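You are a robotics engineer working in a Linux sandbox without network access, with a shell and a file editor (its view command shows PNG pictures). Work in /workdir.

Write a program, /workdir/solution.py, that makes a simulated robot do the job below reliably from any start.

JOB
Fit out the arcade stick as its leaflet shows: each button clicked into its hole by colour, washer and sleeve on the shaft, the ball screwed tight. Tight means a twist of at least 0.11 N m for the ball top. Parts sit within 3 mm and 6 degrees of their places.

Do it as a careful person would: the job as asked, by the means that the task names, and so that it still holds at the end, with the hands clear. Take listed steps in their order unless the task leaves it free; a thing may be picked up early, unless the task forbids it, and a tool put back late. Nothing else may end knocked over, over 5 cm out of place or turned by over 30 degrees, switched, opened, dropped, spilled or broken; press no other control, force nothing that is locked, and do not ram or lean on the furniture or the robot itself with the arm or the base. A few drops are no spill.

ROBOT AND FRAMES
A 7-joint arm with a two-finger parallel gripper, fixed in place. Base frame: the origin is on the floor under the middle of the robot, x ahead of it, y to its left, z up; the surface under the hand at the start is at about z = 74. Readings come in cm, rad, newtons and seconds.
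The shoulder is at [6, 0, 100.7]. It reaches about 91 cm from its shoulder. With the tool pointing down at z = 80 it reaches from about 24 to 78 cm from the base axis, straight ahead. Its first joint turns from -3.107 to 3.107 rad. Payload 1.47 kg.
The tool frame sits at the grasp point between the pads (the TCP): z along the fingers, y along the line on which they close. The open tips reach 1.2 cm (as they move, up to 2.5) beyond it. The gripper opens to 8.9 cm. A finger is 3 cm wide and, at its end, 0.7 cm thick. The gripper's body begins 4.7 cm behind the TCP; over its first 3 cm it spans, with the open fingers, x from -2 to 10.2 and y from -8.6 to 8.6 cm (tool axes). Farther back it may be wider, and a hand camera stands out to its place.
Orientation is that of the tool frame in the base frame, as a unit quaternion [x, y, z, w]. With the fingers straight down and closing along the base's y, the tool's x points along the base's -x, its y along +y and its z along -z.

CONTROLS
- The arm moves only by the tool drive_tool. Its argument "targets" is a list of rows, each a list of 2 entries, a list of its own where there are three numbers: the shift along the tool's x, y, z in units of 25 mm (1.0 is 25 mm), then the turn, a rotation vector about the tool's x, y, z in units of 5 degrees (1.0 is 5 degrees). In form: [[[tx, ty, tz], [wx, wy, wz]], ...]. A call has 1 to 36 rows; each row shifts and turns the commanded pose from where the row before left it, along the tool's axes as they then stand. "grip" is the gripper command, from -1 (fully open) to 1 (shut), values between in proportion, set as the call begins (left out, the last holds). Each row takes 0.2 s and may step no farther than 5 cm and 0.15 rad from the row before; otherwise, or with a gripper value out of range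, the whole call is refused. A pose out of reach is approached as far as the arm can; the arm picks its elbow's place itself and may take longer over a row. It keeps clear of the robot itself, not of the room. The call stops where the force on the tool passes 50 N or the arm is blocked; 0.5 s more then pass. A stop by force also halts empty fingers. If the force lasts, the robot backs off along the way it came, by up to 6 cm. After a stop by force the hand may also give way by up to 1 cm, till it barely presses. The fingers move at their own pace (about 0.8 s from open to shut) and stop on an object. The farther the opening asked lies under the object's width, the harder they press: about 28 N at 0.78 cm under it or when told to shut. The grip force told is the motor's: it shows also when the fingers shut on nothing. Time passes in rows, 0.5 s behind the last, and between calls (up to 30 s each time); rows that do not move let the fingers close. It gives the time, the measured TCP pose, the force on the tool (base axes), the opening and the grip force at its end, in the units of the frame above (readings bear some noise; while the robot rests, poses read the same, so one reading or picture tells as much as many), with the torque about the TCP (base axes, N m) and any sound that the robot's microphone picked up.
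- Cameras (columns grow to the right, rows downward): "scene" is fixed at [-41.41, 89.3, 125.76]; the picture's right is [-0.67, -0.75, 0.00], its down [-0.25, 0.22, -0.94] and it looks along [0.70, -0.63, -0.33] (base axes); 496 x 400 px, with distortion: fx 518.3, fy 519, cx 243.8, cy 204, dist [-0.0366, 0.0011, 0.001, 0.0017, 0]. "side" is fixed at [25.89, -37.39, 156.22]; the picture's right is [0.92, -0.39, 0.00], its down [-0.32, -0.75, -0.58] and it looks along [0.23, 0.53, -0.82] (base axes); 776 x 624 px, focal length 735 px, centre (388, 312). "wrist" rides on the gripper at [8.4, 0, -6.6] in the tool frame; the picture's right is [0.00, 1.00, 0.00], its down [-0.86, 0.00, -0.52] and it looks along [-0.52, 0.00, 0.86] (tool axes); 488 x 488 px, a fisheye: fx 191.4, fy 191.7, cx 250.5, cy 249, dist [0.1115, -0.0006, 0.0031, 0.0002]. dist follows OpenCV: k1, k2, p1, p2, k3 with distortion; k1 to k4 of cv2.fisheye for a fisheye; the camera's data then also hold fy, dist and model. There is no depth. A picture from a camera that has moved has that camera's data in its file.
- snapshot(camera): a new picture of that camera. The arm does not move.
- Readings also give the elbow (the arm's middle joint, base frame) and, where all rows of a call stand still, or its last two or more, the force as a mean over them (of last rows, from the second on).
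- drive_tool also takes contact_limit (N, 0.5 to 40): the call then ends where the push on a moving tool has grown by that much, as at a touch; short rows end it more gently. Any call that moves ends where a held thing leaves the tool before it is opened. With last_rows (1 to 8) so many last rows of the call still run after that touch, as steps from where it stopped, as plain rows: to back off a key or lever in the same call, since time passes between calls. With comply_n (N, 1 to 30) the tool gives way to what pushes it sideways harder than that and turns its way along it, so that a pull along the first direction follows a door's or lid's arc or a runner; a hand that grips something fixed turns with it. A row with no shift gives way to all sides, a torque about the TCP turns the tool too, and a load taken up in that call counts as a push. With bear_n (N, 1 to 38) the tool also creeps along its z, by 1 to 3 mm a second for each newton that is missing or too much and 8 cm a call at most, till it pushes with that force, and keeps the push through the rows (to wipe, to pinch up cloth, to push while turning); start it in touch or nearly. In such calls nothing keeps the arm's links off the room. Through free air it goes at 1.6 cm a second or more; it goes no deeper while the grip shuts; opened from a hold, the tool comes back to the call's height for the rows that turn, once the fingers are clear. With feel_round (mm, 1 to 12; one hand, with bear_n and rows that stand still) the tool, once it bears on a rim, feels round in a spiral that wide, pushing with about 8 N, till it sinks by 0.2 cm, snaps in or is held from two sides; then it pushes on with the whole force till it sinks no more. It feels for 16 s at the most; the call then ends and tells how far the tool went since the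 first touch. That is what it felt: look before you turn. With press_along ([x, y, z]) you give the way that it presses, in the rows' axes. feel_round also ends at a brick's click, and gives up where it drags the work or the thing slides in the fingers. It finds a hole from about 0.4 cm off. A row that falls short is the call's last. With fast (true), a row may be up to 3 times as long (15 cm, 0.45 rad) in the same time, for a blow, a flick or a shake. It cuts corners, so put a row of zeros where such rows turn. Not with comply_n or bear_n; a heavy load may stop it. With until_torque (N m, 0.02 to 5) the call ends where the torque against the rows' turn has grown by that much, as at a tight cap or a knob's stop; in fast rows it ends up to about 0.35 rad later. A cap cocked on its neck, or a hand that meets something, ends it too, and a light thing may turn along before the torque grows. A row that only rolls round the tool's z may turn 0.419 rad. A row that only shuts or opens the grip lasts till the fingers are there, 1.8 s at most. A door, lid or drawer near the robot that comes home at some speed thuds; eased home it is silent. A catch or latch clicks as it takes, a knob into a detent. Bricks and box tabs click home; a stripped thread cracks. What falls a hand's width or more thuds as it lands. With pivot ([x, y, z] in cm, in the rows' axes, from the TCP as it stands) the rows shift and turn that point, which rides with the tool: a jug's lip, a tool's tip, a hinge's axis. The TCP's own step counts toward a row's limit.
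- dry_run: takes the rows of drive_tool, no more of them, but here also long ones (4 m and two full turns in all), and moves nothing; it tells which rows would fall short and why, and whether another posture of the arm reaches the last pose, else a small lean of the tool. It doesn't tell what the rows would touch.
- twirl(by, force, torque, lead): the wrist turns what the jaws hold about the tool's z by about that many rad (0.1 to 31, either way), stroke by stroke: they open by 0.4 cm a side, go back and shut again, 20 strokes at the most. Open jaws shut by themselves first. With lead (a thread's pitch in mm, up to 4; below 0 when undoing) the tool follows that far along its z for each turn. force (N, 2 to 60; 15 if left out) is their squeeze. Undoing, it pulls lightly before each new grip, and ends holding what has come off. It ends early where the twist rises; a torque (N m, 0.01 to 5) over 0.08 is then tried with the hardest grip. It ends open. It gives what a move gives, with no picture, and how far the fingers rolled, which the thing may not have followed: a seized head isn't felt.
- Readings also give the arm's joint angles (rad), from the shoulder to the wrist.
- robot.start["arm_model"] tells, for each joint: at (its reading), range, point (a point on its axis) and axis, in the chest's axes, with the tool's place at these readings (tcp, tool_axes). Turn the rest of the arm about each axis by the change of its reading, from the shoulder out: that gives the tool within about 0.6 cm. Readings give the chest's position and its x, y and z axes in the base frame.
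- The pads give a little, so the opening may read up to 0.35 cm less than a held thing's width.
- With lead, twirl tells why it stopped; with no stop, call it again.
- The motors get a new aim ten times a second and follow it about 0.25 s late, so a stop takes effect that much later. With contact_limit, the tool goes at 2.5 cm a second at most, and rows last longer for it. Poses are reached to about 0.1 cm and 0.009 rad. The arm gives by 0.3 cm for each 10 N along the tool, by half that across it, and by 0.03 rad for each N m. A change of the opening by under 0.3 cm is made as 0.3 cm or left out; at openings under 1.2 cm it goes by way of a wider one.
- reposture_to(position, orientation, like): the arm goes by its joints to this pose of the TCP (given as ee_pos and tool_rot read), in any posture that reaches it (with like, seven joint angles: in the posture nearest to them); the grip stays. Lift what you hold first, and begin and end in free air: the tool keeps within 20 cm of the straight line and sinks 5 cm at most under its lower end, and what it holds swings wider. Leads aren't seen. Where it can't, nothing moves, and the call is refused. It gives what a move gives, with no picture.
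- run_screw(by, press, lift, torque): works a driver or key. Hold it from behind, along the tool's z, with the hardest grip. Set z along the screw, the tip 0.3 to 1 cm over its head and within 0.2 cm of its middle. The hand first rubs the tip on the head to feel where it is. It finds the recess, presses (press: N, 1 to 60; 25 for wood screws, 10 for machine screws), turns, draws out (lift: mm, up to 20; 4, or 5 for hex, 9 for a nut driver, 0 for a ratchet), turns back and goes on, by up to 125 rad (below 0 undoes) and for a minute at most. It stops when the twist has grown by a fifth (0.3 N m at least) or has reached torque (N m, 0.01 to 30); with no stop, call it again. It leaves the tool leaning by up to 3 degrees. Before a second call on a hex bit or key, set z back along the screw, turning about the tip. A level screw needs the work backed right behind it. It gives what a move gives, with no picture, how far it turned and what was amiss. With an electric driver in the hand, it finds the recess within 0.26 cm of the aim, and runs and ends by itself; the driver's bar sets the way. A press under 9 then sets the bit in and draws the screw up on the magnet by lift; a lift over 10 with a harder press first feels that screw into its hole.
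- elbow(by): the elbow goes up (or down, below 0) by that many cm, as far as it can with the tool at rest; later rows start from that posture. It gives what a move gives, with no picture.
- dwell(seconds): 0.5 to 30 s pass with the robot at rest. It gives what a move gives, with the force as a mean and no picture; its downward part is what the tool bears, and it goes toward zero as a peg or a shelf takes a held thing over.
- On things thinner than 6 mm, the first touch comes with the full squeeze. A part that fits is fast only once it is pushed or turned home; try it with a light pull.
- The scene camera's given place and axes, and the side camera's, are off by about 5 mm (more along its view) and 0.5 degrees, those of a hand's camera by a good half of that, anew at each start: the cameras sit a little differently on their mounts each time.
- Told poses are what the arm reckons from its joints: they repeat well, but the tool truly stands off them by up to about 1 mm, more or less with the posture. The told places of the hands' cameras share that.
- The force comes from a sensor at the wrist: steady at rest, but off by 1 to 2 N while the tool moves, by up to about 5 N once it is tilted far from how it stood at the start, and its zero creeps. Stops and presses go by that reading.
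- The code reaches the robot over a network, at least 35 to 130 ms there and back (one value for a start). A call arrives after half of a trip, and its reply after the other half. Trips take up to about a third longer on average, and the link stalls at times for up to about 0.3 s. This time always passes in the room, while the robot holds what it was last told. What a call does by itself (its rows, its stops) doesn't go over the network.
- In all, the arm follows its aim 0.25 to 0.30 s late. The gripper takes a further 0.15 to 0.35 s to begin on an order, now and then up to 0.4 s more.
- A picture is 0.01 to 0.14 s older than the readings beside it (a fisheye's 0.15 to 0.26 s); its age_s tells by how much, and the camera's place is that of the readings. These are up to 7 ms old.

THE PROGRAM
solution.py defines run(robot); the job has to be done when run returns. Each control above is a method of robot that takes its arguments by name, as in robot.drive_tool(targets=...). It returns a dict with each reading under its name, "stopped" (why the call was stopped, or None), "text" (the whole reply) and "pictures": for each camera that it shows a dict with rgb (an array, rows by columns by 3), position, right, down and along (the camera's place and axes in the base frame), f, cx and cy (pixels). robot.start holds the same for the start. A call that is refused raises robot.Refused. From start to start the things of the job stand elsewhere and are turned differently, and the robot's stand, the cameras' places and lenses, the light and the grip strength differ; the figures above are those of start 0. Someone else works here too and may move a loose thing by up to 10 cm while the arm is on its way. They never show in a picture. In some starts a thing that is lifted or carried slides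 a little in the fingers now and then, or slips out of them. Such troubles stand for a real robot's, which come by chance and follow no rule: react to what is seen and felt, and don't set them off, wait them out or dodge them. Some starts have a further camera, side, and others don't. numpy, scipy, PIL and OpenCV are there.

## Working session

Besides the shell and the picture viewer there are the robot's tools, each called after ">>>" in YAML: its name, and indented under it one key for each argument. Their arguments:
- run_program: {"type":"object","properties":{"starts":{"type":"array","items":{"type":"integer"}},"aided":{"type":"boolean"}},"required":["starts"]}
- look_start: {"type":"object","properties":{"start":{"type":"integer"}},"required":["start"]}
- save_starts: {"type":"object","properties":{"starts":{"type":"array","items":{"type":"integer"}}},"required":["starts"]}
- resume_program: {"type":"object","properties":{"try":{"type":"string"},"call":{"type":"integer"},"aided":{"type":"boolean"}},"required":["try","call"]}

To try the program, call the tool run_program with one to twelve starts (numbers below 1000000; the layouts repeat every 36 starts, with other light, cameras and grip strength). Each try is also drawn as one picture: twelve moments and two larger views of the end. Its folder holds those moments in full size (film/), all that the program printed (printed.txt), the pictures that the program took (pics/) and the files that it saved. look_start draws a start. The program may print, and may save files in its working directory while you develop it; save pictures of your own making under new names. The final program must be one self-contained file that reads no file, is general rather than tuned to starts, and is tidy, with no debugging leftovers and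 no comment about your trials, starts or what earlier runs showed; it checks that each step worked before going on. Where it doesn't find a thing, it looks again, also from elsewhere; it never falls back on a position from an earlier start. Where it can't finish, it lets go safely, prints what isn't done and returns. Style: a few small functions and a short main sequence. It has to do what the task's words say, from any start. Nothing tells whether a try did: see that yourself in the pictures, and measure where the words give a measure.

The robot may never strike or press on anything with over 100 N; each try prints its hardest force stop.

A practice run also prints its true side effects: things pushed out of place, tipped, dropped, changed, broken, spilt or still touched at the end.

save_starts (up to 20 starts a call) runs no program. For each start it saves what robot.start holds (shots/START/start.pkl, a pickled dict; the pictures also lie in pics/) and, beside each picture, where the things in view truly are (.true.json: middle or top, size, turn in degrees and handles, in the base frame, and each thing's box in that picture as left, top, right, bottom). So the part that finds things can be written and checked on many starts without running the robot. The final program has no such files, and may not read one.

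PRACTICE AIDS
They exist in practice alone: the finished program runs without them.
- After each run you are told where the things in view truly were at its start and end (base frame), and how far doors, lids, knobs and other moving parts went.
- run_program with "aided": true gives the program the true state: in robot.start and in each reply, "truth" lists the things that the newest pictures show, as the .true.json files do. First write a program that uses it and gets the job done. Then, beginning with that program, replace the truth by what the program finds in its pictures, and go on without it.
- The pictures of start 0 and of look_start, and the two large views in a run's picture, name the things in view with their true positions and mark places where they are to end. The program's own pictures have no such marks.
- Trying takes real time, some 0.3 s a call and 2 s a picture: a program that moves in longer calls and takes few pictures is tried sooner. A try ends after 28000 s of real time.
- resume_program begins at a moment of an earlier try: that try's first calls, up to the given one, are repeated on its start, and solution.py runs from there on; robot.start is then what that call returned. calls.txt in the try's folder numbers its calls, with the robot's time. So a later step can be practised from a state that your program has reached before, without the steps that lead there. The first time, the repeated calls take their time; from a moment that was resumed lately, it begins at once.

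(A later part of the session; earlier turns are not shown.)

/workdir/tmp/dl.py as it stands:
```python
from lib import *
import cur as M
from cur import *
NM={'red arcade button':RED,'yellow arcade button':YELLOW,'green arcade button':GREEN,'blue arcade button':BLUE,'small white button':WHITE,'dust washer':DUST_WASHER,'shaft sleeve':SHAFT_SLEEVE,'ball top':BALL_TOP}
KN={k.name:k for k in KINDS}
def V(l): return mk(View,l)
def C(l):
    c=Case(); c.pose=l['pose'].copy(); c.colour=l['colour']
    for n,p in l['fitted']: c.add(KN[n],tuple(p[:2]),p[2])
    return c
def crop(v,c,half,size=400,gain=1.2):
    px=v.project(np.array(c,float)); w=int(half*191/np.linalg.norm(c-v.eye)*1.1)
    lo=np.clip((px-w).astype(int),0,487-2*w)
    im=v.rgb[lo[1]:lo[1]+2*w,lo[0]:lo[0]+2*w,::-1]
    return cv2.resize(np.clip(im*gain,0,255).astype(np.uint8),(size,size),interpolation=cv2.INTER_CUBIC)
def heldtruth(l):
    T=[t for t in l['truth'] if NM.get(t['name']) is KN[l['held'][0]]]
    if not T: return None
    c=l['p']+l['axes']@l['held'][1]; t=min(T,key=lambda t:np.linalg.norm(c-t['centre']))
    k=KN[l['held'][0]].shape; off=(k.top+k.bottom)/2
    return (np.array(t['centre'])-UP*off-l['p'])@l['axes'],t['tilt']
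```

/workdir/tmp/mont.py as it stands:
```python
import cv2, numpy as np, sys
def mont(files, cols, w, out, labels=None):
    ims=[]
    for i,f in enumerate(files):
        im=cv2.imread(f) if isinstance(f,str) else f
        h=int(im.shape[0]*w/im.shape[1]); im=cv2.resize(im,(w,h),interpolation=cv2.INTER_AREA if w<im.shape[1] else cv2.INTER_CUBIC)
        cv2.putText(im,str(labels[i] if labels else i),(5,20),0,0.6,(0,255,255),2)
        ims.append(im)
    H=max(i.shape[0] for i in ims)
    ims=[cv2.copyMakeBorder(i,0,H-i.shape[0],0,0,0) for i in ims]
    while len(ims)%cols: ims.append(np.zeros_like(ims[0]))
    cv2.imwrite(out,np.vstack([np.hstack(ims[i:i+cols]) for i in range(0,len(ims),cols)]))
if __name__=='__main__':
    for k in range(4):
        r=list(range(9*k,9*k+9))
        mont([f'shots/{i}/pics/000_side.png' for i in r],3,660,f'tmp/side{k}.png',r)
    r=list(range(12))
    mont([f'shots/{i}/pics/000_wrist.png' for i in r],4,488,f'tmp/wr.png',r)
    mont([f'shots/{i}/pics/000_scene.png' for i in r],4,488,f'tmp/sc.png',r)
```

```bash
cd /workdir && cat dev/p3.py
```

```text
# ---------------------------------------------------------------- getting about

@dataclass
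class Pose:
    p: np.ndarray
    yaw: float
    tilt: float

    @property
    def axes(self):
        return tool_axes(self.yaw, self.tilt)

    @property
    def wrist(self):
        """The yaw as the last joint has to make it."""
        return wrap(self.yaw - bearing(self.p))

    def back(self, distance):
        return self.p - distance * self.axes[:, 2], self.yaw, self.tilt

    def placed(self, tool_points):
        return self.p + tool_points @ self.axes.T


def block_points(*spans):
    return box_corners(*(np.linspace(*span, 5) for span in spans))


@cache
def finger_points(opening):
    half, tip = opening / 2, tip_reach(opening)
    return np.vstack([block_points((-1.5, 1.5), side * (half + np.array([0, 0.7])), (tip - 2, tip))
                      for side in (-1, 1)])


@cache
def hand_points(opening):
    """Points that fill out the fingers' links, the gripper's body and the camera, in the tool frame."""
    half, tip = opening / 2, tip_reach(opening)
    blocks = [((-2.3, 2.3), (-5, 5), (-9, -4.5)), ((-4, 4), (-5.5, 5.5), (-28, -11)),
              ((-6, -3), (-2.5, 2.5), (-13, -8)), ((7, 11), (-1.6, 1.6), (-10, -5.5))]
    for side in (-1, 1):
        blocks += [((-1.5, 1.5), side * (half + np.array([0, 1.8])), (tip - 5, tip - 2.2)),
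                   ((-1, 1), side * (half + np.array([0, 4.2])), (-7, tip - 6))]
    return np.vstack([block_points(*block) for block in blocks])


def safe_level(arm, case, goal, tilt):
    """The TCP height at which the hand clears the case on its way to a goal; loads are carried low."""
    points = np.vstack([finger_points(arm.opening), hand_points(arm.opening)])
    sink = max(-(points @ tool_axes(0.0, t)[2]).min() for t in (0.0, tilt, arm.tilt))
    hang = max(-arm.held.kind.shape.bottom - 0.4, 0.4) if arm.held else 0.4
    to_lever = np.linalg.norm((np.linspace(arm.p, goal, 40) - case.at(SHAFT))[:, :2], axis=1).min()
    low = arm.held and to_lever > 5.5 and max(abs(tilt), abs(arm.tilt)) < 0.3
    return case.pose[2] + (BUTTON_HEIGHT if low else case.lever) + 0.8 + sink + hang


def travel(arm, case, p, yaw, tilt=0.0):
    """Go up, across and down to a pose."""
    level = safe_level(arm, case, p, tilt)
    done = arm.p[2] > level - 0.3 or arm.move(np.r_[arm.p[:2], level])
    done = done and arm.move(np.r_[p[:2], max(level, p[2])], yaw, tilt, step=2 if arm.held else 3)
    if not (done and (p[2] > level - 0.1 or arm.move(p, yaw, tilt, step=0.5, contact_limit=8))):
        raise Mishap("the part slipped out" if arm.held and not arm.holds(arm.held.kind.shape) else "the way is blocked")


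def camera_over(point, level, yaw, tilt):
    """The TCP position at this level that puts the camera straight above a point."""
    return np.r_[(point - tool_axes(yaw, tilt) @ CAMERA)[:2], level]


def look_down(arm, case, point, yaw, tilt=0.0):
    tilt = np.clip(tilt, 0, 0.5)
    p = camera_over(point, case.pose[2] + 8, yaw, tilt)
    while not reachable(p, yaw, tilt) and np.linalg.norm(p - SHOULDER) > 50:
        p -= heading(bearing(p))
    travel(arm, case, np.r_[p[:2], safe_level(arm, case, p, tilt)], yaw, tilt)
    return arm.look()


def awkwardness(arm, case, pose, opening):
    """The cost of working at a pose: endless out of reach, high near the case, table or leaflet."""
    lifted = np.r_[pose.back(5)[0][:2], case.pose[2] + 8]
    if not all(reachable(p, pose.yaw, pose.tilt) for p in (pose.p, lifted)):
        return np.inf
    hand, fingers = pose.placed(hand_points(opening)), pose.placed(finger_points(opening))
    room = min(case.room(hand), hand[:, 2].min() - case.table - 1.2,
               case.room(fingers) if pose.p[2] < case.pose[2] else np.inf)
    looking = fingers + camera_over(pose.p, lifted[2], pose.yaw, 0.0) - pose.p
    return (20 * max(0.8 - room, 0) + 0.3 * case.overhang(np.vstack([hand, looking]))
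            + 0.1 * abs(pose.wrist - wrap(arm.yaw - bearing(arm.p))))


# ---------------------------------------------------------------- finding things

def find_case(arm, case):
    """Find the case from where the hand is, or else from high up along the bench."""
    if case.search(arm.look()):
        return
    for radius, direction in itertools.product((50, 38, 60), (0.6, 0.0, 1.2, -0.6, 1.8)):
        travel(arm, case, SHOULDER + radius * heading(direction) + 4 * UP, direction, 0.2)
        if case.search(arm.look()):
            return
    raise Failed("the case was not found")


def touch_panel(arm, case):
    spot = case.at((-4.5, -5.0))
    arm.grip(0)
    travel(arm, case, spot + 4.5 * UP, arm.yaw)
    if arm.move(spot + UP, step=0.2, contact_limit=3):
        raise Mishap("the panel was not felt")
    case.pose[2] = arm.p[2] - tip_reach(0)
    arm.move(arm.p + 5 * UP)


def view_case(arm, case):
    """Pictures of the panel from five sides, with the big holes' pixels in each."""
    side = np.sign(wrap(arm.yaw - bearing(arm.p))) or 1
    views, pixels = [], []
    arm.grip(FULL_OPENING)
    for turn, ahead, aside, height in ((2.4, 7, 4, 11), (1.3, -1, 0, 9), (0, 3, -5, 13), (-1.3, 8, 0, 9), (-2.4, 2, 4, 11)):
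        yaw = bearing(case.at((3, 0))) + side * turn
        travel(arm, case, case.at((3, 0), height) + tool_axes(yaw) @ [ahead - CAMERA[0], aside, 0], yaw)
        view = arm.look()
        if case.search(view):
            pose, _ = fit_edges([view], case.outline, case.place, case.pose, np.array([1, 1, 2, 0.1]), (5, 3, 2))
            views.append(view)
            pixels.append(view.project(case.place(pose, view, np.c_[BIG_HOLES, np.zeros(8)])))
    if len(views) < 4:
        raise Mishap("the case is out of sight")
    return views, pixels


def calibrate(arm, case):
    """Measure the case's pose and colour, and how the camera sits on the hand."""
    def place(x, view, points):
        view.remount(x[4:])
        return case.place(x, view, points)

    def residuals(x):
        gaps = [view.project(place(x, view, np.c_[BIG_HOLES, np.zeros(8)])) - seen
                for view, seen in zip(views, pixels)]
        return np.r_[np.ravel(gaps), (x - start) / spread]

    find_case(arm, case)
    views, pixels = view_case(arm, case)
    touch_panel(arm, case)
    start, spread = np.r_[case.pose, arm.mount], np.array([2, 2, 0.001, 0.1, 0.5, 0.5, 1, 0.02, 0.02, 0.02])
    x, shares = fit_edges(views, case.outline, place, least_squares(residuals, start, x_scale=spread).x, spread)
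    if shares.min() < 0.6:
        raise Mishap("the pictures of the case disagree")
    case.pose, arm.mount = x[:4], x[4:]
    bare = np.array([[case.at((along, -6)) for along in range(-12, 13)]])
    case.colour = np.median(np.log([view.sample(view.project(bare)) + 12 for view in views]), (0, 1, 2))


def survey(arm, case, shift):
    """Sweep the bench, `shift` ahead of the case's middle; returns the parts seen from two places."""
    arm.grip(FULL_OPENING)
    along = heading(case.forward - np.pi / 2)
    along *= np.sign((case.pose[:3] - arm.p) @ along) or 1
    views = []
    for x in (-33, -22, -9, 9, 22, 33):
        point = case.pose[:3] + x * along + shift * heading(case.forward)
        yaw = bearing(point)
        point = point - max(np.linalg.norm((point - SHOULDER)[:2]) - 80, 0) * heading(yaw)
        for tilt in (0.45, 0.2, 0.0, 0.7):
            p = camera_over(point, case.table + 17, yaw, tilt)
            if reachable(p, yaw, tilt):
                travel(arm, case, p, yaw, tilt)
                views.append(arm.look())
                if abs(x) < 10 and not case.track(views[-1]) and case.search(views[-1]):
                    case.track(views[-1])
                break
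    sightings = [spot_parts(view, case, False) + spot_parts(view, case, True) for view in views]
    parts = []
    for first, second in itertools.combinations(sightings, 2):
        parts += [replace(a if a.score > b.score else b, score=(a.score + b.score) / 2 - 0.1 * a.apart(b))
                  for a, b in itertools.product(first, second) if a.kind is b.kind and a.apart(b) < 0.9]
    return [part for part in parts if part.score > 0.47]


class Stock:
    """The loose parts as last seen, and the sightings and grasps that came to nothing."""

    def __init__(self):
        self.parts, self.doubts, self.misses = [], [], []
        self.spilt = False
        self.shifts = itertools.cycle((0, -8, 6))

    def promise(self, part):
        """How well a part was seen, with a lead for the way that parts are laid out."""
        doubts = sum(part.apart(other) < 1 and part.axis @ other.axis > 0.8 for other in self.doubts)
        return part.score + 0.05 * (part.lean < 0.1) - 0.15 * doubts

    def take(self, arm, case, kind):
        """Strike off and return the likeliest part of a kind, sweeping the bench if none is known."""
        for _ in range(3):
            if any(part.kind is kind for part in self.parts):
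                break
            self.parts = survey(arm, case, next(self.shifts))
        choices = [part for part in self.parts if part.kind is kind]
        if not choices:
            raise Failed(f"no {kind.name} was found")
        # A stray part on the panel would be in the way, so it goes first.
        guess = max(choices, key=lambda part: self.promise(part) + 0.4 * (self.spilt and case.bears(part)))
        self.parts = [part for part in self.parts if part.apart(guess) > 2]
        return guess


# ---------------------------------------------------------------- taking a part

def righting_tilt(held):
    """The tool's tilt at which the held part stands upright."""
    return np.arctan2(held.axis[0], -held.axis[2])


def upside_up(held):
    """A washer or sleeve goes on either way round: count its axis towards the hand."""
    if held.kind.shape in (WASHER, SLEEVE) and held.axis[2] > 0:
        return replace(held, axis=-held.axis)
    return held


def fits_in(held):
    """True if the part can be fitted the way it is held."""
    least, most = {BALL: (-0.15, 0.15), WASHER: (-0.4, 0.6), SLEEVE: TILT_RANGE}.get(held.kind.shape, (-0.3, 0.3))
    return least < righting_tilt(held) < most


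def resting_tilt(held):
    """The tool's tilt for setting the held part down, and whether it then stands or lies."""
    tilt = righting_tilt(held)
    stands = abs(tilt) < 0.4 if held.kind.shape is SLEEVE else TILT_RANGE[0] < tilt < TILT_RANGE[1]
    return tilt if stands else tilt - np.sign(tilt) * 1.5, stands


def regrasps(held):
    """How often the held part has to be set down and taken anew before it can be fitted."""
    tilt, stands = resting_tilt(held)
    return 0 if fits_in(held) else 1 if stands else 2 if TILT_RANGE[0] < tilt < TILT_RANGE[1] else 9


def grasp_choices(part):
    """Grasps that close square to the part's axis and keep the finger tips off the floor."""
    shape, spare = part.kind.shape, part.centre[2] - part.floor - 0.08
    upright = abs(part.axis[2]) > 0.97
    if upright:
        yaws = bearing(part.centre) + np.arange(-2.55, 2.56, 0.15)
    else:
        yaws = np.arctan2(part.axis[1], part.axis[0]) + np.array([0, np.pi])
    slides = (0,) if shape is not SLEEVE else (0, 0.45) if upright else (0, -0.5, 0.5, -1, 1)
    for yaw, tilt, slide in itertools.product(yaws, (0, 0.12, 0.24, 0.36, 0.48, 0.64, 0.8, -0.24, -0.5), slides):
        needed = 1.5 - (spare - shape.overlap * np.cos(tilt)) / max(abs(np.sin(tilt)), 0.01)
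        x = -np.sign(tilt) * np.clip(2 * abs(tilt) if upright else needed, 0, 0.9)
        overlap = min(shape.overlap, (spare - (1.5 - abs(x)) * abs(np.sin(tilt))) / np.cos(tilt))
        if overlap > -0.02:
            centre = part.centre + slide * part.axis
            yield Pose(centre - tool_axes(yaw, tilt) @ [x, 0, tip_reach(shape.width) - overlap], yaw, tilt)


def crowding(view, part):
    """A function that tells how much a grasp is hindered by what a view shows round the part."""
    plan = Plan(view, np.r_[part.centre[:2], part.floor + 0.9], 7, 0.1)
    corner = plan.points[0, 0]
    own = (view.crossing(part.outline(view.eye)[0], corner[2]) - corner)[:, :2] / plan.cell
    mask = cv2.fillConvexPoly(np.zeros(plan.field.shape), cv2.convexHull(own.round().astype(np.int32)), 1)
    edges = np.clip((abs(plan.field) - 0.8) / 0.15, 0, 1) * (1 - cv2.dilate(mask, np.ones((9, 9))))
    edges = cv2.GaussianBlur(edges, None, 2)
    # The washer's rails run along its tray, and the fingers have to close across them.
    grain = np.angle(plan.field[np.linalg.norm(plan.points - part.centre, axis=2) < 6.5].mean()) / 2

    def cost(grasp):
        tips = grasp.placed(finger_points(part.kind.shape.width + FINGER_PLAY))
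        under = map_coordinates(edges, ((tips - corner) / plan.cell).T[1::-1], order=1)
        low = under * (tips[:, 2] < part.floor + 1.35)
        return (3 * under.mean() + 60 * low.mean() + 4 * low.max()
                + 20 * (part.kind.shape is WASHER) * np.cos(grasp.yaw - grain) ** 2)

    return cost


def plan_grasp(arm, case, stock, part, view=None):
    """The reachable grasp that has most room and needs least turning of the part."""
    def cost(grasp):
        held = upside_up(part.within(grasp.p, grasp.axes))
        turning = 2 * abs(grasp.tilt) + (8 if case.bears(part) else 4) * regrasps(held)
        repeats = sum(np.linalg.norm(grasp.p - miss.p) < 0.4 and np.trace(grasp.axes.T @ miss.axes) > 2.9
                      for miss in stock.misses)
        return (awkwardness(arm, case, grasp, part.kind.shape.width + FINGER_PLAY) + turning + 2 * repeats
                + 0.2 * abs(abs(grasp.wrist) - 1.6) + 0.3 * abs(held.centre @ held.axis + grip_depth)
                + (crowded(grasp) if view else 0))

    crowded = view and crowding(view, part)
    grip_depth = tip_reach(part.kind.shape.width) - part.kind.shape.overlap
    best = min(grasp_choices(part), key=cost, default=None)
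    if best is None or cost(best) == np.inf:
        raise Mishap(f"the {part.kind.name} is out of reach")
    return best


def settled(part, views):
    """The part as fitted to the view from above, scored by how well all views bear it out."""
    standing = abs(part.axis[2]) > 0.95
    lean = 0.001 if part.kind.shape in (BALL, SLEEVE) else 0.2
    free = part.fitted(views, [0.5, 0.5, 0.5, lean, lean, 0.001 if standing else 0.3])
    rise, sway = abs(free.centre[2] - part.centre[2]), abs(free.lean - part.lean)
    score = 0.35 * part.score + 0.65 * free.score - 0.125 * rise - 0.1 * sway
    if rise > 0.6 or sway > 0.3 or 0.3 < part.axis[2] < 0.95:
        return replace(free, score=score)
    resting = part if standing else replace(part, axis=free.axis)
    return replace(resting.fitted(views[:1], [0.3, 0.3] + [0.001] * 4, reaches=(2, 1.5)), score=score)


def inspect(arm, case, stock, guess):
    """Look at a part from above and from the side. Returns it with a grasp, the hand near it."""
    arm.grip(guess.kind.shape.width + FINGER_PLAY)
    grasp = plan_grasp(arm, case, stock, guess)
    above = look_down(arm, case, guess.middle, grasp.yaw, grasp.tilt)
    rivals = [part for part in spot_parts(above, case, case.bears(guess)) if part.apart(guess) < 1.7]
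    likely = max((part for part in rivals if part.kind is guess.kind), key=stock.promise, default=None)
    if likely is None:
        raise Mishap(f"the {guess.kind.name} is not where it was")
    travel(arm, case, *plan_grasp(arm, case, stock, likely, above).back(3.5))
    views = [above, arm.look()]
    part = max((settled(rival, views) for rival in rivals), key=stock.promise)
    if part.kind is not guess.kind or part.score < (0.4 if case.bears(guess) else 0.5):
        raise Mishap(f"the {guess.kind.name} is not there at a closer look")
    return part, plan_grasp(arm, case, stock, part, above)


def seen_in_hand(arm, view, held):
    """Where the held part appears to be, in the tool frame."""
    spread = [0.02, 0.3, 0.3, 0.001, 0.001 if held.kind.shape is BALL else 0.1, 0.001]
    fit = held.moved(arm.p, arm.axes).fitted([view], spread, arm.axes, (4, 2.5, 1.5))
    return fit.within(arm.p, arm.axes) if fit.score > 0.5 else held


def pick(arm, case, stock, part, grasp):
    shape = part.kind.shape
    if abs(wrap(grasp.yaw - arm.yaw)) + abs(grasp.tilt - arm.tilt) > 0.35:
        travel(arm, case, *grasp.back(3.5))
    for distance, step in ((1.2, 0.5), (0.4, 0.3), (0, 0.2)):
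        if not arm.move(*grasp.back(distance), step=step, contact_limit=4) and np.linalg.norm(arm.p - grasp.p) > 0.25:
            stock.misses.append(grasp)
            arm.move(*grasp.back(3.5))
            raise Mishap(f"something is in the way to the {part.kind.name}")
    arm.grip(shape.width - 1)
    if not arm.holds(shape, 0.25):
        stock.doubts.append(part)
        stock.misses.append(grasp)
        arm.grip(shape.width + FINGER_PLAY)
        raise Mishap(f"the {part.kind.name} was missed")
    arm.held = upside_up(part.within(arm.p, arm.axes))
    arm.held.centre[1] = arm.held.axis[1] = 0
    arm.sight = seen_in_hand(arm, arm.look(), arm.held)
    arm.held.centre[1] = arm.sight.centre[1]
    if not (arm.move(arm.p + 1.5 * UP, step=0.5) and arm.move(arm.p - 3 * arm.axes[:, 2])):
        raise Mishap(f"the {part.kind.name} did not come up")


def check_hold(arm, view):
    """Follow a slide of the part in the fingers, and mask the part in the view."""
    held = arm.held
    if not arm.holds(held.kind.shape):
        raise Mishap(f"the {held.kind.name} was lost")
    sight = seen_in_hand(arm, view, arm.sight)
    turn = righting_tilt(sight) - righting_tilt(arm.sight)
    if sight.apart(arm.sight) > 0.2 or abs(turn) > 0.1:
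        arm.held = Part(held.kind, held.centre + sight.centre - arm.sight.centre,
                        Rotation.from_rotvec([0, -turn, 0]).apply(held.axis))
        arm.sight = sight
    view.hide(sight.outline(CAMERA)[0] * 1.08 - sight.centre * 0.08)


def let_go(arm):
    width = arm.held.kind.shape.width
    arm.held = None
    arm.grip(width + 0.7)
    arm.move(arm.p + 3 * UP, step=1)


def placing_pose(arm, case, targets, tilt, wrist=None):
    """The handiest pose at this tilt that brings the held part's centre to one of the targets."""
    poses = [Pose(target - tool_axes(yaw, tilt) @ arm.held.centre, yaw, tilt)
             for target in targets for yaw in bearing(target) + np.arange(-2.4, 2.41, 0.15)]
    return min(poses, key=lambda pose: awkwardness(arm, case, pose, arm.held.kind.shape.width + 0.7)
               + (0 if wrist is None else abs(pose.wrist - wrist)))


def set_down(arm, case):
    """Put the held part on a bare spot of the panel: upright if the hand can tilt so far, else lying."""
    held, shape = arm.held, arm.held.kind.shape
    tilt, stands = resting_tilt(held)
    spots = [case.at(spot, -shape.bottom if stands else shape.width / 2) for spot in FREE_SPOTS]
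    pose = placing_pose(arm, case, spots, np.clip(tilt, *TILT_RANGE))
    travel(arm, case, pose.p + UP, pose.yaw, pose.tilt)
    arm.move(pose.p - 0.5 * UP, step=0.15, contact_limit=3)
    let_go(arm)
    return replace(held.moved(pose.p, pose.axes), score=1.0, floor=case.pose[2])


def fetch(arm, case, stock, kind):
    """Get a part of this kind into the hand, held so that it can be fitted."""
    for _ in range(5):
        guess = stock.take(arm, case, kind)
        try:
            part, grasp = inspect(arm, case, stock, guess)
        except Mishap:
            stock.doubts.append(guess)
            raise
        pick(arm, case, stock, part, grasp)
        if fits_in(arm.held):
            return
        stock.parts.append(set_down(arm, case))
    raise Failed(f"the {kind.name} could not be turned upright")


# ---------------------------------------------------------------- fitting a part

def insert(arm, case, hole, entry, depth, enough, wrist=None):
    """Lower the held part `depth` into or onto its place; its lower end meets that at `entry`."""
    def pose(height):
        end = arm.held.centre + shape.bottom * arm.held.axis
        return case.at(hole, entry + height) - tool_axes(yaw, tilt) @ end

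    shape = arm.held.kind.shape
    for _ in range(4):
        tilt = righting_tilt(arm.held)
        yaw = placing_pose(arm, case, [case.at(hole, entry - depth - shape.bottom)], tilt, wrist).yaw
        view = look_down(arm, case, case.at(hole), yaw, tilt)
        check_hold(arm, view)
        if not case.track(view):
            find_case(arm, case)
            continue
        if not fits_in(arm.held):
            break
        tilt = righting_tilt(arm.held)
        travel(arm, case, pose(1.5), yaw, tilt)
        for height, step in ((0.7, 0.3), (0.25, 0.2), (-depth, 0.15)):
            if not arm.move(pose(height), yaw, tilt, step=step, contact_limit=6):
                break
        if arm.holds(shape) and arm.p[2] > pose(-enough)[2]:
            arm.rest(3, bear_n=4, feel_round=2.5, press_along=(-UP @ arm.axes).tolist())
        if arm.p[2] <= pose(-enough)[2] and arm.holds(shape):
            return
    raise Mishap(f"the {arm.held.kind.name} would not go in")


def confirm(arm, case, kind, height):
    """Check by eye that a part sits on the shaft at this height."""
    for turn in (1.3, -1.3, 0.0):
        yaw = bearing(case.at(SHAFT)) + turn * (np.sign(wrap(arm.yaw - bearing(arm.p))) or 1)
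        view = look_down(arm, case, case.at(SHAFT) + 6 * heading(yaw), yaw)
        case.track(view)
        seen = Part(kind, case.at(SHAFT, height), UP).fitted([view], [0.3, 0.3, 0.1] + [0.001] * 3, reaches=(5, 3, 1.5))
        if seen.score > 0.6:
            return seen
    raise Mishap(f"the {kind.name} is not on the shaft")


def fit_button(arm, case, hole):
    kind = arm.held.kind
    arm.heard = ""
    insert(arm, case, hole, 0, 0.8, 0.5)
    let_go(arm)
    arm.grip(0)
    for force in (20, 28):
        if force > 20:
            travel(arm, case, case.at(hole, tip_reach(0) + 4), arm.yaw)
        arm.move(case.at(hole, tip_reach(0) + 1.7), arm.yaw, 0.0, step=0.5, contact_limit=10)
        arm.move(case.at(hole, tip_reach(0) - 0.5), step=0.2, contact_limit=force)
        top = arm.p[2] - tip_reach(0) - case.pose[2]
        arm.move(arm.p + 3 * UP)
        if top < BUTTON_HEIGHT + (0.25 if "snap" in arm.heard else 0.05) and top > BUTTON_HEIGHT - 0.4:
            return case.add(kind, hole, 0.08)
        if not case.track(look_down(arm, case, case.at(hole), arm.yaw)):
            find_case(arm, case)
    raise Mishap(f"the {kind.name} did not click")


def fit_washer(arm, case, hole):
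    insert(arm, case, hole, SHAFT_HEIGHT, 2.8, 1.5)
    let_go(arm)
    confirm(arm, case, DUST_WASHER, 0.1)
    case.add(DUST_WASHER, hole, 0.1)


def fit_sleeve(arm, case, hole):
    insert(arm, case, hole, SHAFT_HEIGHT, 3.1 if abs(righting_tilt(arm.held)) < 0.5 else 1.9, 1.5)
    let_go(arm)
    confirm(arm, case, SHAFT_SLEEVE, 1.35)


def fit_ball(arm, case, hole):
    insert(arm, case, hole, SHAFT_HEIGHT, 0.6, 0.15, wrist=2.4)
    arm.held, case.lever = None, SHAFT_HEIGHT + 2.9
    for _ in range(5):
        if not arm.read(arm.robot.twirl(by=25, force=15, torque=0.16, lead=1.0)):
            break
    tight = "torque asked" in (arm.stopped or "")
    arm.move(arm.p + 5 * UP)
    confirm(arm, case, BALL_TOP, 4.2)
    if not tight:
        raise Failed("the ball did not tighten")


def install(arm, case, stock, kind, hole, fit):
    try:
        if arm.held:
            set_down(arm, case)
        fetch(arm, case, stock, kind)
        fit(arm, case, hole)
    except Mishap:
        stock.parts = []
        stock.spilt |= arm.held is not None
        if not arm.holds(kind.shape):
            arm.held = None
        raise
    stock.spilt = False


def persist(step, attempts):
    """Repeat a step until it passes without a mishap."""
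    for _ in range(attempts - 1):
        try:
            return step()
        except Mishap as mishap:
            print(f"Trying again: {mishap}.")
    return step()


def run(robot):
    arm, case, stock = Arm(robot), Case(), Stock()
    steps = [(kind, hole, fit_button) for kind, hole in LEAFLET_BUTTONS]
    steps += [(DUST_WASHER, SHAFT, fit_washer), (SHAFT_SLEEVE, SHAFT, fit_sleeve), (BALL_TOP, SHAFT, fit_ball)]
    try:
        persist(lambda: calibrate(arm, case), 3)
        while steps:
            persist(lambda: install(arm, case, stock, *steps[0]), 9)
            steps.pop(0)
        print("The arcade stick is fitted out.")
    except Failed as failure:
        print(f"Stopped: {failure}. Not fitted: {', '.join(step[0].name for step in steps)}.")
    arm.move(arm.p + 5 * UP)
```

```bash
cd /workdir && cat dev/dbg.py && cat dev/e7.py && cat dev/e8.py && cat tmp/st.py && cat tmp/t36.py && ls runs | tail -20
```

```text
# ---- debug layer (development only)
import pickle, sys, traceback
LOG, NOTES, G = [], [], {}
def _note(*a): NOTES.append(f"{G['arm'].reply.get('time_s', 0):7.1f} #{G.get('n', 0)} " + ' '.join(str(np.round(x, 2).tolist()) if isinstance(x, (np.ndarray, float)) else str(x) for x in a))
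def _stack(n=2): return [f.name for f in traceback.extract_stack()[:-n] if f.name[0] not in '<_'][-4:]
_read = Arm.read
def read(self, reply):
    G['arm'] = self; G['n'] = G.get('n', -1) + 1; r = _read(self, reply)
    if reply.get('stopped') or reply.get('heard'): _note('   ', '/'.join(_stack()), self.p, 'open', self.opening, 'F', reply['wrist_force'], reply.get('heard'), str(reply.get('stopped'))[:150], reply.get('fingers rolled', ''))
    return r
Arm.read = read
def look(self):
    self.rest()
    rep = self.robot.snapshot(camera="wrist"); pic = rep["pictures"]["wrist"]; G['n'] += 1
    c = G.get('case')
    LOG.append(dict(tag=_stack(1), pic=pic, p=self.p.copy(), axes=self.axes.copy(), opening=self.opening, mount=self.mount.copy(), truth=rep.get('truth') or [], t=self.reply['time_s'], n=G['n'],
        pose=c.pose.copy(), colour=c.colour, fitted=[(p.kind.name, p.centre) for p in c.parts], held=self.held and (self.held.kind.name, self.held.centre.copy(), self.held.axis.copy())))
    return View(pic, self)
Arm.look = look
_init = Case.__init__
def init(self): _init(self); G['case'] = self
Case.__init__ = init
def _fmt(r):
    if isinstance(r, Part): return f"{r.kind.name}{r.centre.round(2).tolist()}{r.axis.round(2).tolist()}s{r.score:.2f}"
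    if isinstance(r, Pose): return f"grasp rel{wrap(r.yaw - bearing(r.p)):.2f} t{r.tilt}"
    if isinstance(r, tuple): return ' '.join(_fmt(x) for x in r)
    return ''
def _wrap(name, extra=None):
    f = globals()[name]
    def _g(*a, **k):
        try: r = f(*a, **k)
        except Failed as e: _note(name, 'RAISED', e, 'open', G['arm'].opening, G['arm'].p); raise
        _note(name, f'v{len(LOG) - 1}', _fmt(r), *(extra(r, a) if extra else ())); return r
    globals()[name] = _g
_wrap('inspect'); _wrap('seen_in_hand'); _wrap('set_down'); _wrap('settled'); _wrap('confirm'); _wrap('fetch'); _wrap('placing_pose')
_wrap('calibrate', lambda r, a: (str(a[1].pose.round(3)), str(a[0].mount.round(4))))
_wrap('survey', lambda r, a: (len(r),))
_wrap('pick', lambda r, a: (_fmt(a[0].held), a[0].opening))
_wrap('insert', lambda r, a: (a[1].local(a[0].p + a[0].axes @ (a[0].held.centre + a[0].held.kind.shape.bottom * a[0].held.axis)) - [*a[2], a[3]], 'F', a[0].reply['wrist_force']))
_fe = fit_edges
def fit_edges(views, outline, place, start, spread, *a, **k):
    x, sh = _fe(views, outline, place, start, spread, *a, **k)
    if len(x) == 10 or len(x) == 4 and spread[2] < .1: _note('  case', f'v{len(LOG) - 1}', str((x - start)[:4].round(3)), sh)
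    return x, sh
_run = run
def run(robot):
    try: _run(robot)
    finally:
        pickle.dump(LOG, open('log.pkl', 'wb')); open('notes.txt', 'w').write('\n'.join(NOTES) + '\n')

# experiment: drop every part once on the way
_rng = np.random.default_rng()
_dropped = set()
_look_down = look_down
def look_down(arm, case, point, yaw, tilt=0.0):
    key = len(case.parts), arm.held and arm.held.kind.name
    if arm.held and key not in _dropped and arm.held.kind in DROP:
        _dropped.add(key)
        level = safe_level(arm, case, camera_over(point, 0, yaw, 0.0), arm.tilt); w = arm.held.kind.shape.width
        goal = camera_over(point, level, yaw, 0.0); f = _rng.uniform(0.0, 1.0)
        arm.move(np.r_[arm.p[:2], level]); a = arm.p.copy()
        arm.move(a + f * (goal - a))
        arm.move(arm.p + 7 * unit(goal - a), step=2, grip=1 - 2 * (w + 0.5) / 8.9)
        arm.grip(w - 1); _note('DROPPED', key, a + f * (goal - a))
    return _look_down(arm, case, point, yaw, tilt)
DROP = KINDS
LEAFLET_BUTTONS = []
import sys,re,glob
for d in sorted(glob.glob(f'runs/{sys.argv[1]}*')):
    try: N=open(d+'/notes.txt').read().splitlines()
    except: continue
    ins=[re.search(r's(-?\d\.\d\d) grasp',l) for l in N if ' inspect v' in l]
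    blocked=[l for l in N if 'insert/move/drive' in l and 'fit_ball' not in l]
    feel=[l for l in N if 'insert/rest' in l]
    conf=[re.search(r's(\d\.\d\d)$',l).group(1) for l in N if ' confirm v' in l]
    sh=[float(x) for l in N if '  case v' in l for x in re.findall(r'\[([\d\., ]+)\]$',l)[0].split(',')]
    print(d[5:],'insp',' '.join(m.group(1)[2:] for m in ins),'| blk',len(blocked),'feel',len(feel),'conf',conf,'minshare',min(sh,default=0),'raised',sum('RAISED' in l and 'fetch' not in l for l in N))
from t33 import *
from multiprocessing import Pool
def job(run):
  out=[]
  for i,a,b,t in pairs(run):
      c=C(a); views=[V(a),V(b)]; R=[settled(p,views) for p in spot_parts(views[0],c,t['centre'][2]>79) if np.linalg.norm(p.middle-t['centre'])<1.7]
      ok=lambda p:p.kind is NM[t['name']] and abs(cls(p.axis)-t['tilt'])<22
      sc=Stock().promise
      T=max([sc(p) for p in R if ok(p)],default=0); F=max([sc(p) for p in R if not ok(p)],default=0); p=max(R,key=sc)
      out.append((round(float(T-F),2),round(float(T),2),run,i,t['name'][:6],t['tilt'],cls(p.axis),(p.middle-t['centre']).round(1).tolist()))
  return out
if __name__=='__main__':
  runs=[d[5:] for k in sys.argv[1:] for d in sorted(glob.glob(f'runs/{k}*'))]
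  D=sum(Pool(2).map(job,runs),[])
  for d in sorted(D)[:12]: print(d)
  print([d[2:] for d in D if d[5]<5 and d[6]>0], len(D))
007_start2
008_start20
008_start4
008_start5
009_start5
010_start20
010_start4
010_start6
011_start10
011_start11
011_start12
011_start14
011_start22
011_start3
011_start7
011_start9
012_start15
012_start16
012_start17
012_start22
```

View /workdir/start0/pics/000_side.png

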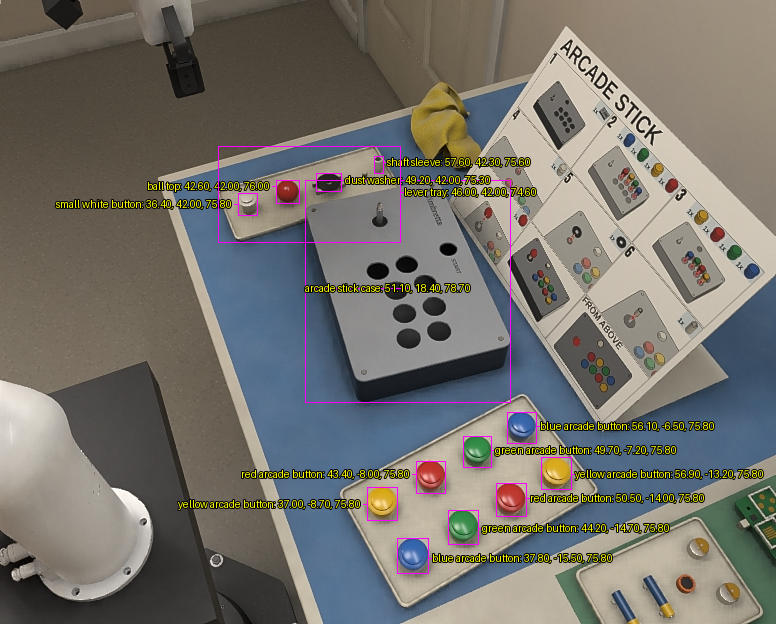

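```bash
cd /workdir && for d in runs/010_* runs/011_*; do echo == $d; grep -n "ball" $d/notes.txt | grep -v "settled" | tail -9 | cut -c1-230; done | head -120
```

```text
== runs/010_start20
35:  164.8 #113 inspect RAISED the ball top is not there at a closer look open 4.43 [42.68, -7.72, 81.06]
36:  164.8 #113 fetch RAISED the ball top is not there at a closer look open 4.43 [42.68, -7.72, 81.06]
45:  209.6 #142 inspect v31 ball top[42.54, 42.07, 75.86][0.0, -0.0, 1.0]s0.96 grasp rel-1.80 t0
46:  216.3 #148 seen_in_hand v32 ball top[-0.02, 0.07, 1.49][-0.19, -0.0, -0.98]s0.96
47:  218.9 #150 pick v32  ball top[-0.01, 0.07, 1.69][0.0, 0.0, -1.0]s0.96 3.44
50:  228.1 #154 seen_in_hand v33 ball top[0.0, -0.0, 1.64][-0.19, -0.0, -0.98]s1.00
52:  233.8 #158     fit_ball/insert/move/drive [49.07, 26.04, 86.21] open 3.44 F [2.8, 1.8, 0.2] None stopped in row 6: the force on the tool changed by as much as was asked; the commanded pose now lies on the row's line, as far a
54:  388.7 #161     run/run/install/fit_ball [49.0, 26.03, 85.94] open 5.04 F [0.4, -0.5, 0.4] None the twist at the wrist rose to the torque asked for 0.7
55:  392.6 #165 confirm v34 ball top[48.96, 25.98, 84.01][0.0, -0.0, 1.0]s0.97
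== runs/010_start4
56:  223.9 #159 inspect RAISED the ball top is not there at a closer look open 4.37 [40.09, 28.88, 81.08]
57:  223.9 #159 fetch RAISED the ball top is not there at a closer look open 4.37 [40.09, 28.88, 81.08]
66:  270.6 #188 inspect v36 ball top[4.05, 63.4, 75.88][-0.0, -0.0, 1.0]s0.85 grasp rel2.40 t0
67:  277.4 #194 seen_in_hand v37 ball top[0.11, 0.0, 1.57][0.0, -0.0, -1.0]s0.96
68:  279.9 #196 pick v37  ball top[0.1, 0.0, 1.65][0.0, 0.0, -1.0]s0.85 3.48
71:  284.1 #200 seen_in_hand v38 ball top[0.11, -0.02, 1.55][-0.03, -0.0, -1.0]s0.96
73:  289.7 #204     fit_ball/insert/move/drive [19.15, 57.25, 86.25] open 3.48 F [0.4, 0.3, 0.2] None stopped in row 5: the force on the tool changed by as much as was asked; the commanded pose now lies on the row's line, as far a
75:  444.3 #207     run/run/install/fit_ball [19.06, 57.15, 86.06] open 5.11 F [0.1, 0.6, 0.1] None the twist at the wrist rose to the torque asked for 0.7
76:  448.5 #211 confirm v39 ball top[19.1, 57.14, 84.0][-0.0, -0.0, 1.0]s0.93
== runs/010_start6
69:  259.8 #188 insert RAISED the ball top would not go in open 3.35 [25.53, 60.62, 87.71]
72:  269.8 #194 set_down v38 ball top[15.29, 50.41, 81.2][0.0, 0.0, 1.0]s1.00
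78:  280.6 #204 inspect v40 ball top[15.63, 50.66, 81.2][-0.0, -0.0, 1.0]s0.85 grasp rel2.40 t0
79:  288.1 #210 seen_in_hand v41 ball top[-0.04, -0.04, 1.71][0.0, -0.0, -1.0]s0.92
80:  290.7 #212 pick v41  ball top[-0.04, -0.04, 1.73][-0.0, 0.0, -1.0]s0.85 3.35
83:  294.1 #216 seen_in_hand v42 ball top[-0.04, -0.03, 1.64][-0.07, -0.0, -1.0]s0.96
85:  299.9 #220     fit_ball/insert/move/drive [18.54, 55.94, 86.23] open 3.35 F [0.1, -0.1, -0.4] None stopped in row 6: the force on the tool changed by as much as was asked; the commanded pose now lies on the row's line, as far
87:  456.5 #223     run/run/install/fit_ball [18.51, 55.92, 85.69] open 5.0 F [-0.1, -0.5, -0.9] None the twist at the wrist rose to the torque asked for 0.72
88:  460.7 #227 confirm v43 ball top[18.62, 55.86, 83.99][0.0, 0.0, 1.0]s0.95
== runs/011_start10
168:  614.0 #432 inspect v67 ball top[11.09, 56.31, 75.83][0.0, 0.0, 1.0]s0.94 grasp rel-1.50 t0
169:  621.2 #438 seen_in_hand v68 ball top[0.01, -0.03, 1.61][-0.01, -0.0, -1.0]s0.76
170:  623.9 #440 pick v68  ball top[0.01, -0.03, 1.72][-0.01, 0.0, -1.0]s0.94 3.34
173:  632.7 #444 seen_in_hand v69 ball top[-0.01, 0.06, 1.6][-0.01, -0.0, -1.0]s1.00
175:  638.8 #448     fit_ball/insert/move/drive [29.77, 51.25, 86.55] open 3.34 F [0.2, -0.5, 0.6] None stopped in row 6: the force on the tool changed by as much as was asked; the commanded pose now lies on the row's line, as far
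176:  646.3 #449     fit_ball/insert/rest/drive [29.64, 51.09, 86.25] open 3.34 F [0.9, 0.2, 1.1] None stopped in row 3: it sank and bears again, or is held from two sides; the commanded pose is now the measured one 
178:  802.2 #452     run/run/install/fit_ball [29.68, 51.06, 85.95] open 5.05 F [0.1, -0.6, 0.2] None the twist at the wrist rose to the torque asked for 0.72
179:  806.4 #456 confirm v70 ball top[29.75, 51.09, 83.96][0.0, 0.0, 1.0]s0.97
== runs/011_start11
157:  522.8 #398 inspect v59 ball top[42.72, 46.96, 75.83][0.0, 0.0, 1.0]s0.87 grasp rel2.10 t0
158:  529.8 #404 seen_in_hand v60 ball top[-0.03, 0.04, 1.66][0.0, -0.0, -1.0]s0.96
159:  532.8 #406 pick v60  ball top[-0.03, 0.04, 1.74][0.0, 0.0, -1.0]s0.87 3.43
162:  537.0 #410 seen_in_hand v61 ball top[-0.05, 0.05, 1.7][0.0, -0.0, -1.0]s1.00
164:  542.4 #414     fit_ball/insert/move/drive [50.3, 31.29, 86.28] open 3.43 F [-0.7, 1.7, 0.5] None stopped in row 6: the force on the tool changed by as much as was asked; the commanded pose now lies on the row's line, as far 
166:  696.5 #417     run/run/install/fit_ball [50.07, 31.33, 86.0] open 4.95 F [-0.3, 0.1, 0.9] None the twist at the wrist rose to the torque asked for 0.37
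167:  700.0 #421 confirm v62 ball top[50.23, 31.36, 83.99][-0.0, -0.0, 1.0]s0.97
== runs/011_start12
186:  662.8 #469 inspect v77 ball top[4.01, 63.43, 75.81][-0.0, -0.0, 1.0]s0.85 grasp rel2.55 t0
187:  670.1 #475 seen_in_hand v78 ball top[0.1, 0.01, 1.66][-0.01, 0.0, -1.0]s1.00
188:  673.4 #477 pick v78  ball top[0.09, 0.01, 1.73][-0.01, 0.0, -1.0]s0.85 3.36
191:  678.2 #481 seen_in_hand v79 ball top[0.07, 0.04, 1.54][-0.01, -0.0, -1.0]s0.92
193:  684.1 #485     fit_ball/insert/move/drive [17.92, 57.08, 86.27] open 3.36 F [-0.8, 1.2, -0.2] None stopped in row 5: the force on the tool changed by as much as was asked; the commanded pose now lies on the row's line, as fa
195:  841.1 #488     run/run/install/fit_ball [17.82, 57.0, 85.75] open 5.04 F [0.1, 0.1, -0.1] None the twist at the wrist rose to the torque asked for 0.72
196:  845.2 #492 confirm v80 ball top[17.9, 57.0, 83.96][0.0, -0.0, 1.0]s0.95
== runs/011_start14
153:  552.6 #398 inspect v59 ball top[42.6, 47.03, 75.84][0.0, -0.0, 1.0]s0.95 grasp rel-1.80 t0
154:  560.0 #404 seen_in_hand v60 ball top[0.07, 0.05, 1.59][-0.0, -0.0, -1.0]s0.81
155:  562.5 #406 pick v60  ball top[0.09, 0.05, 1.71][-0.0, 0.0, -1.0]s0.95 3.45
158:  571.6 #410 seen_in_hand v61 ball top[0.05, 0.04, 1.61][-0.0, -0.0, -1.0]s0.88
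160:  577.2 #414     fit_ball/insert/move/drive [47.86, 31.96, 86.56] open 3.45 F [-0.2, -0.2, 0.2] None stopped in row 6: the force on the tool changed by as much as was asked; the commanded pose now lies on the row's line, as fa
161:  583.8 #415     fit_ball/insert/rest/drive [47.78, 32.1, 86.25] open 3.45 F [-0.3, 0.9, 0.2] None stopped in row 3: it sank and bears again, or is held from two sides; the commanded pose is now the measured one 
163:  741.5 #418     run/run/install/fit_ball [47.69, 32.11, 85.97] open 5.05 F [-0.1, 0.3, -0.5] None the twist at the wrist rose to the torque asked for 0.7
164:  745.8 #422 confirm v62 ball top[47.72, 32.02, 83.94][-0.0, -0.0, 1.0]s0.93
== runs/011_start22
== runs/011_start3
167:  603.3 #441 inspect v72 ball top[37.52, 47.08, 75.83][0.0, -0.0, 1.0]s0.93 grasp rel-1.95 t0
168:  610.3 #447 seen_in_hand v73 ball top[0.01, 0.0, 1.63][0.01, 0.0, -1.0]s0.81
169:  612.8 #449 pick v73  ball top[0.01, 0.0, 1.75][0.01, 0.0, -1.0]s0.93 3.47
172:  622.1 #453 seen_in_hand v74 ball top[0.02, 0.06, 1.72][0.01, -0.0, -1.0]s0.96
174:  627.7 #457     fit_ball/insert/move/drive [46.3, 32.88, 86.27] open 3.47 F [0.0, 0.2, 0.3] None stopped in row 6: the force on the tool changed by as much as was asked; the commanded pose now lies on the row's line, as far a
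176:  780.1 #460     run/run/install/fit_ball [46.24, 32.9, 85.85] open 5.08 F [-0.4, 0.2, -0.2] None the twist at the wrist rose to the torque asked for 0.72
177:  783.9 #464 confirm v75 ball top[46.23, 32.93, 83.93][0.0, 0.0, 1.0]s0.93
== runs/011_start7
156:  594.6 #417 inspect v65 ball top[42.63, 46.89, 75.82][0.0, -0.0, 1.0]s0.94 grasp rel-1.80 t0
157:  602.1 #423 seen_in_hand v66 ball top[0.03, 0.05, 1.74][-0.0, 0.0, -1.0]s0.77
158:  604.8 #425 pick v66  ball top[0.04, 0.05, 1.73][-0.0, 0.0, -1.0]s0.94 3.46
161:  614.0 #429 seen_in_hand v67 ball top[0.02, 0.06, 1.79][-0.0, 0.0, -1.0]s0.96
163:  620.1 #433     fit_ball/insert/move/drive [51.91, 33.61, 86.21] open 3.46 F [0.4, 0.2, 0.6] None stopped in row 6: the force on the tool changed by as much as was asked; the commanded pose now lies on the row's line, as far 
165:  775.9 #436     run/run/install/fit_ball [51.84, 33.65, 86.09] open 5.09 F [0.0, -0.1, -0.1] None the twist at the wrist rose to the torque asked for 0.18
166:  779.9 #440 confirm v68 ball top[51.8, 33.66, 83.9][0.0, -0.0, 1.0]s0.95
== runs/011_start9
162:  570.5 #419 inspect v65 ball top[37.52, 36.95, 75.76][-0.0, 0.0, 1.0]s0.93 grasp rel-1.65 t0
163:  577.7 #425 seen_in_hand v66 ball top[-0.0, -0.03, 1.51][0.0, 0.0, -1.0]s0.96
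164:  580.0 #427 pick v66  ball top[-0.01, -0.03, 1.58][0.0, 0.0, -1.0]s0.93 3.37
167:  588.6 #431 seen_in_hand v67 ball top[-0.01, 0.07, 1.53][0.0, 0.0, -1.0]s0.96
169:  595.4 #435     fit_ball/insert/move/drive [42.82, 19.98, 85.79] open 3.37 F [0.8, 0.8, -1.3] None stopped in row 7: the force on the tool changed by as much as was asked; the commanded pose now lies on the row's line, as far
171:  753.9 #438     run/run/install/fit_ball [42.0, 19.96, 85.48] open 5.05 F [-1.1, 0.0, -0.5] None the twist at the wrist rose to the torque asked for 0.7
172:  767.5 #448 confirm RAISED the ball top is not on the shaft open 5.05 [40.71, 18.76, 86.83]
182:  834.5 #505 fetch RAISED no ball top was found open 8.88 [34.46, -20.06, 90.88]
```

```bash
cd /workdir && cat tmp/t33.py tmp/lib.py && ls runs/011_start9 && tail -12 runs/011_start9/calls.txt | cut -c1-250
```

```text
from dl import *
def pairs(run):
  L=load(run)
  for i in range(len(L)-1):
    if 'inspect' in L[i]['tag'] and 'look_down' in L[i]['tag'] and 'inspect' in L[i+1]['tag']:
      l=L[i+1]; aim=l['p']+l['axes'][:,2]*5.5
      T=[t for t in l['truth'] if t['name'] in NM and np.linalg.norm(aim-t['centre'])<3]
      if T and any(np.linalg.norm(np.subtract(t['centre'],T[0]['centre']))<.2 for t in L[i]['truth'] if 'centre' in t): yield i,L[i],l,T[0]
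def cls(a): return int(np.degrees(np.arccos(np.clip(a[2],-1,1))))
if __name__=='__main__':
  ims=[];lab=[]
  for run,idx in (('012_start15',(84,87,90)),('012_start22',(84,106,109)),('011_start12',(41,))):
    for i,a,b,t in pairs(run):
      if i not in idx: continue
      c=C(a); views=[V(a),V(b)]; R=[p for p in spot_parts(views[0],c,t['centre'][2]>79) if np.hypot(*(p.centre-t['centre'])[:2])<1.5 and p.kind is NM[t['name']]]
      F=[]
      for p in R:
        s=.3 if p.axis[2]<.95 else .001
        F.append((p,p.fitted(views,[.5,.5,.5,s,s,s])))
      print(run,i,t['tilt'],[(cls(p.axis),cls(f.axis),round(float(p.score),2),round(float(f.score),2),round(float(f.centre[2]-p.centre[2]),1)) for p,f in F])
      p,f=min(F,key=lambda x:abs(cls(x[0].axis)-t['tilt'])/100-x[1].score)
      for v in views: ims.append(overlay(v,*f.outline(v.eye),size=300)); lab.append(t['tilt'])
  mont(ims,5,300,'tmp/o.png',lab)
import sys; sys.path[:0]=['dev','tmp']
import pickle, json, time, glob, numpy as np, cv2
from mont import mont
np.set_printoptions(precision=3,suppress=True,linewidth=170)
class A: pass
def mk(View,l,mount=None):
    a=A(); a.p=l['p']; a.axes=l['axes']; a.opening=l['opening']; a.mount=l['mount'] if mount is None else mount
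    return View(l['pic'],a)
def load(d): return pickle.load(open(f'runs/{d}/log.pkl','rb'))
def overlay(v,pts,tan,half=None,reach=2,scale=5,gain=1.3,size=None):
    px=v.project(pts); f,n,c=v.edges(pts,tan,reach)
    lo=np.maximum(px.min(0)-8,0).astype(int); hi=np.minimum(px.max(0)+8,487).astype(int)
    w=max(hi-lo); mid=(lo+hi)//2; lo=np.clip(mid-w//2,0,488-w); hi=lo+w
    if size: scale=size/w
    im=cv2.resize(np.clip(v.rgb[lo[1]:hi[1],lo[0]:hi[0],::-1]*gain,0,255).astype(np.uint8),None,fx=scale,fy=scale,interpolation=cv2.INTER_CUBIC)
    for q,g,k in zip(px,f,c):
        if k>0.027: cv2.circle(im,tuple(((g-lo+.5)*scale*4).astype(int).tolist()),5,(255,0,255),-1,cv2.LINE_AA,2)
        cv2.circle(im,tuple(((q-lo+.5)*scale*4).astype(int).tolist()),4,(0,255,0),-1,cv2.LINE_AA,2)
    return im
def show(M,v,part,size=330,gain=1.4):
    own=M.Rotation.align_vectors([part.axis],[M.UP])[0].as_matrix(); p,t=part.kind.outline((v.eye-part.centre)@own)
    return overlay(v,part.centre+p@own.T,t@own.T,size=size,gain=gain)
calls.txt
film
film.png
log.pkl
notes.txt
pics
printed.txt
solution.py
495 827.3 s drive_tool
496 827.4 s snapshot
497 829.0 s drive_tool
498 829.9 s drive_tool
499 829.9 s snapshot
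500 831.4 s drive_tool
501 832.2 s drive_tool
502 832.2 s snapshot
503 833.7 s drive_tool
504 834.5 s drive_tool
505 834.5 s snapshot
506 845.9 s drive_tool
```

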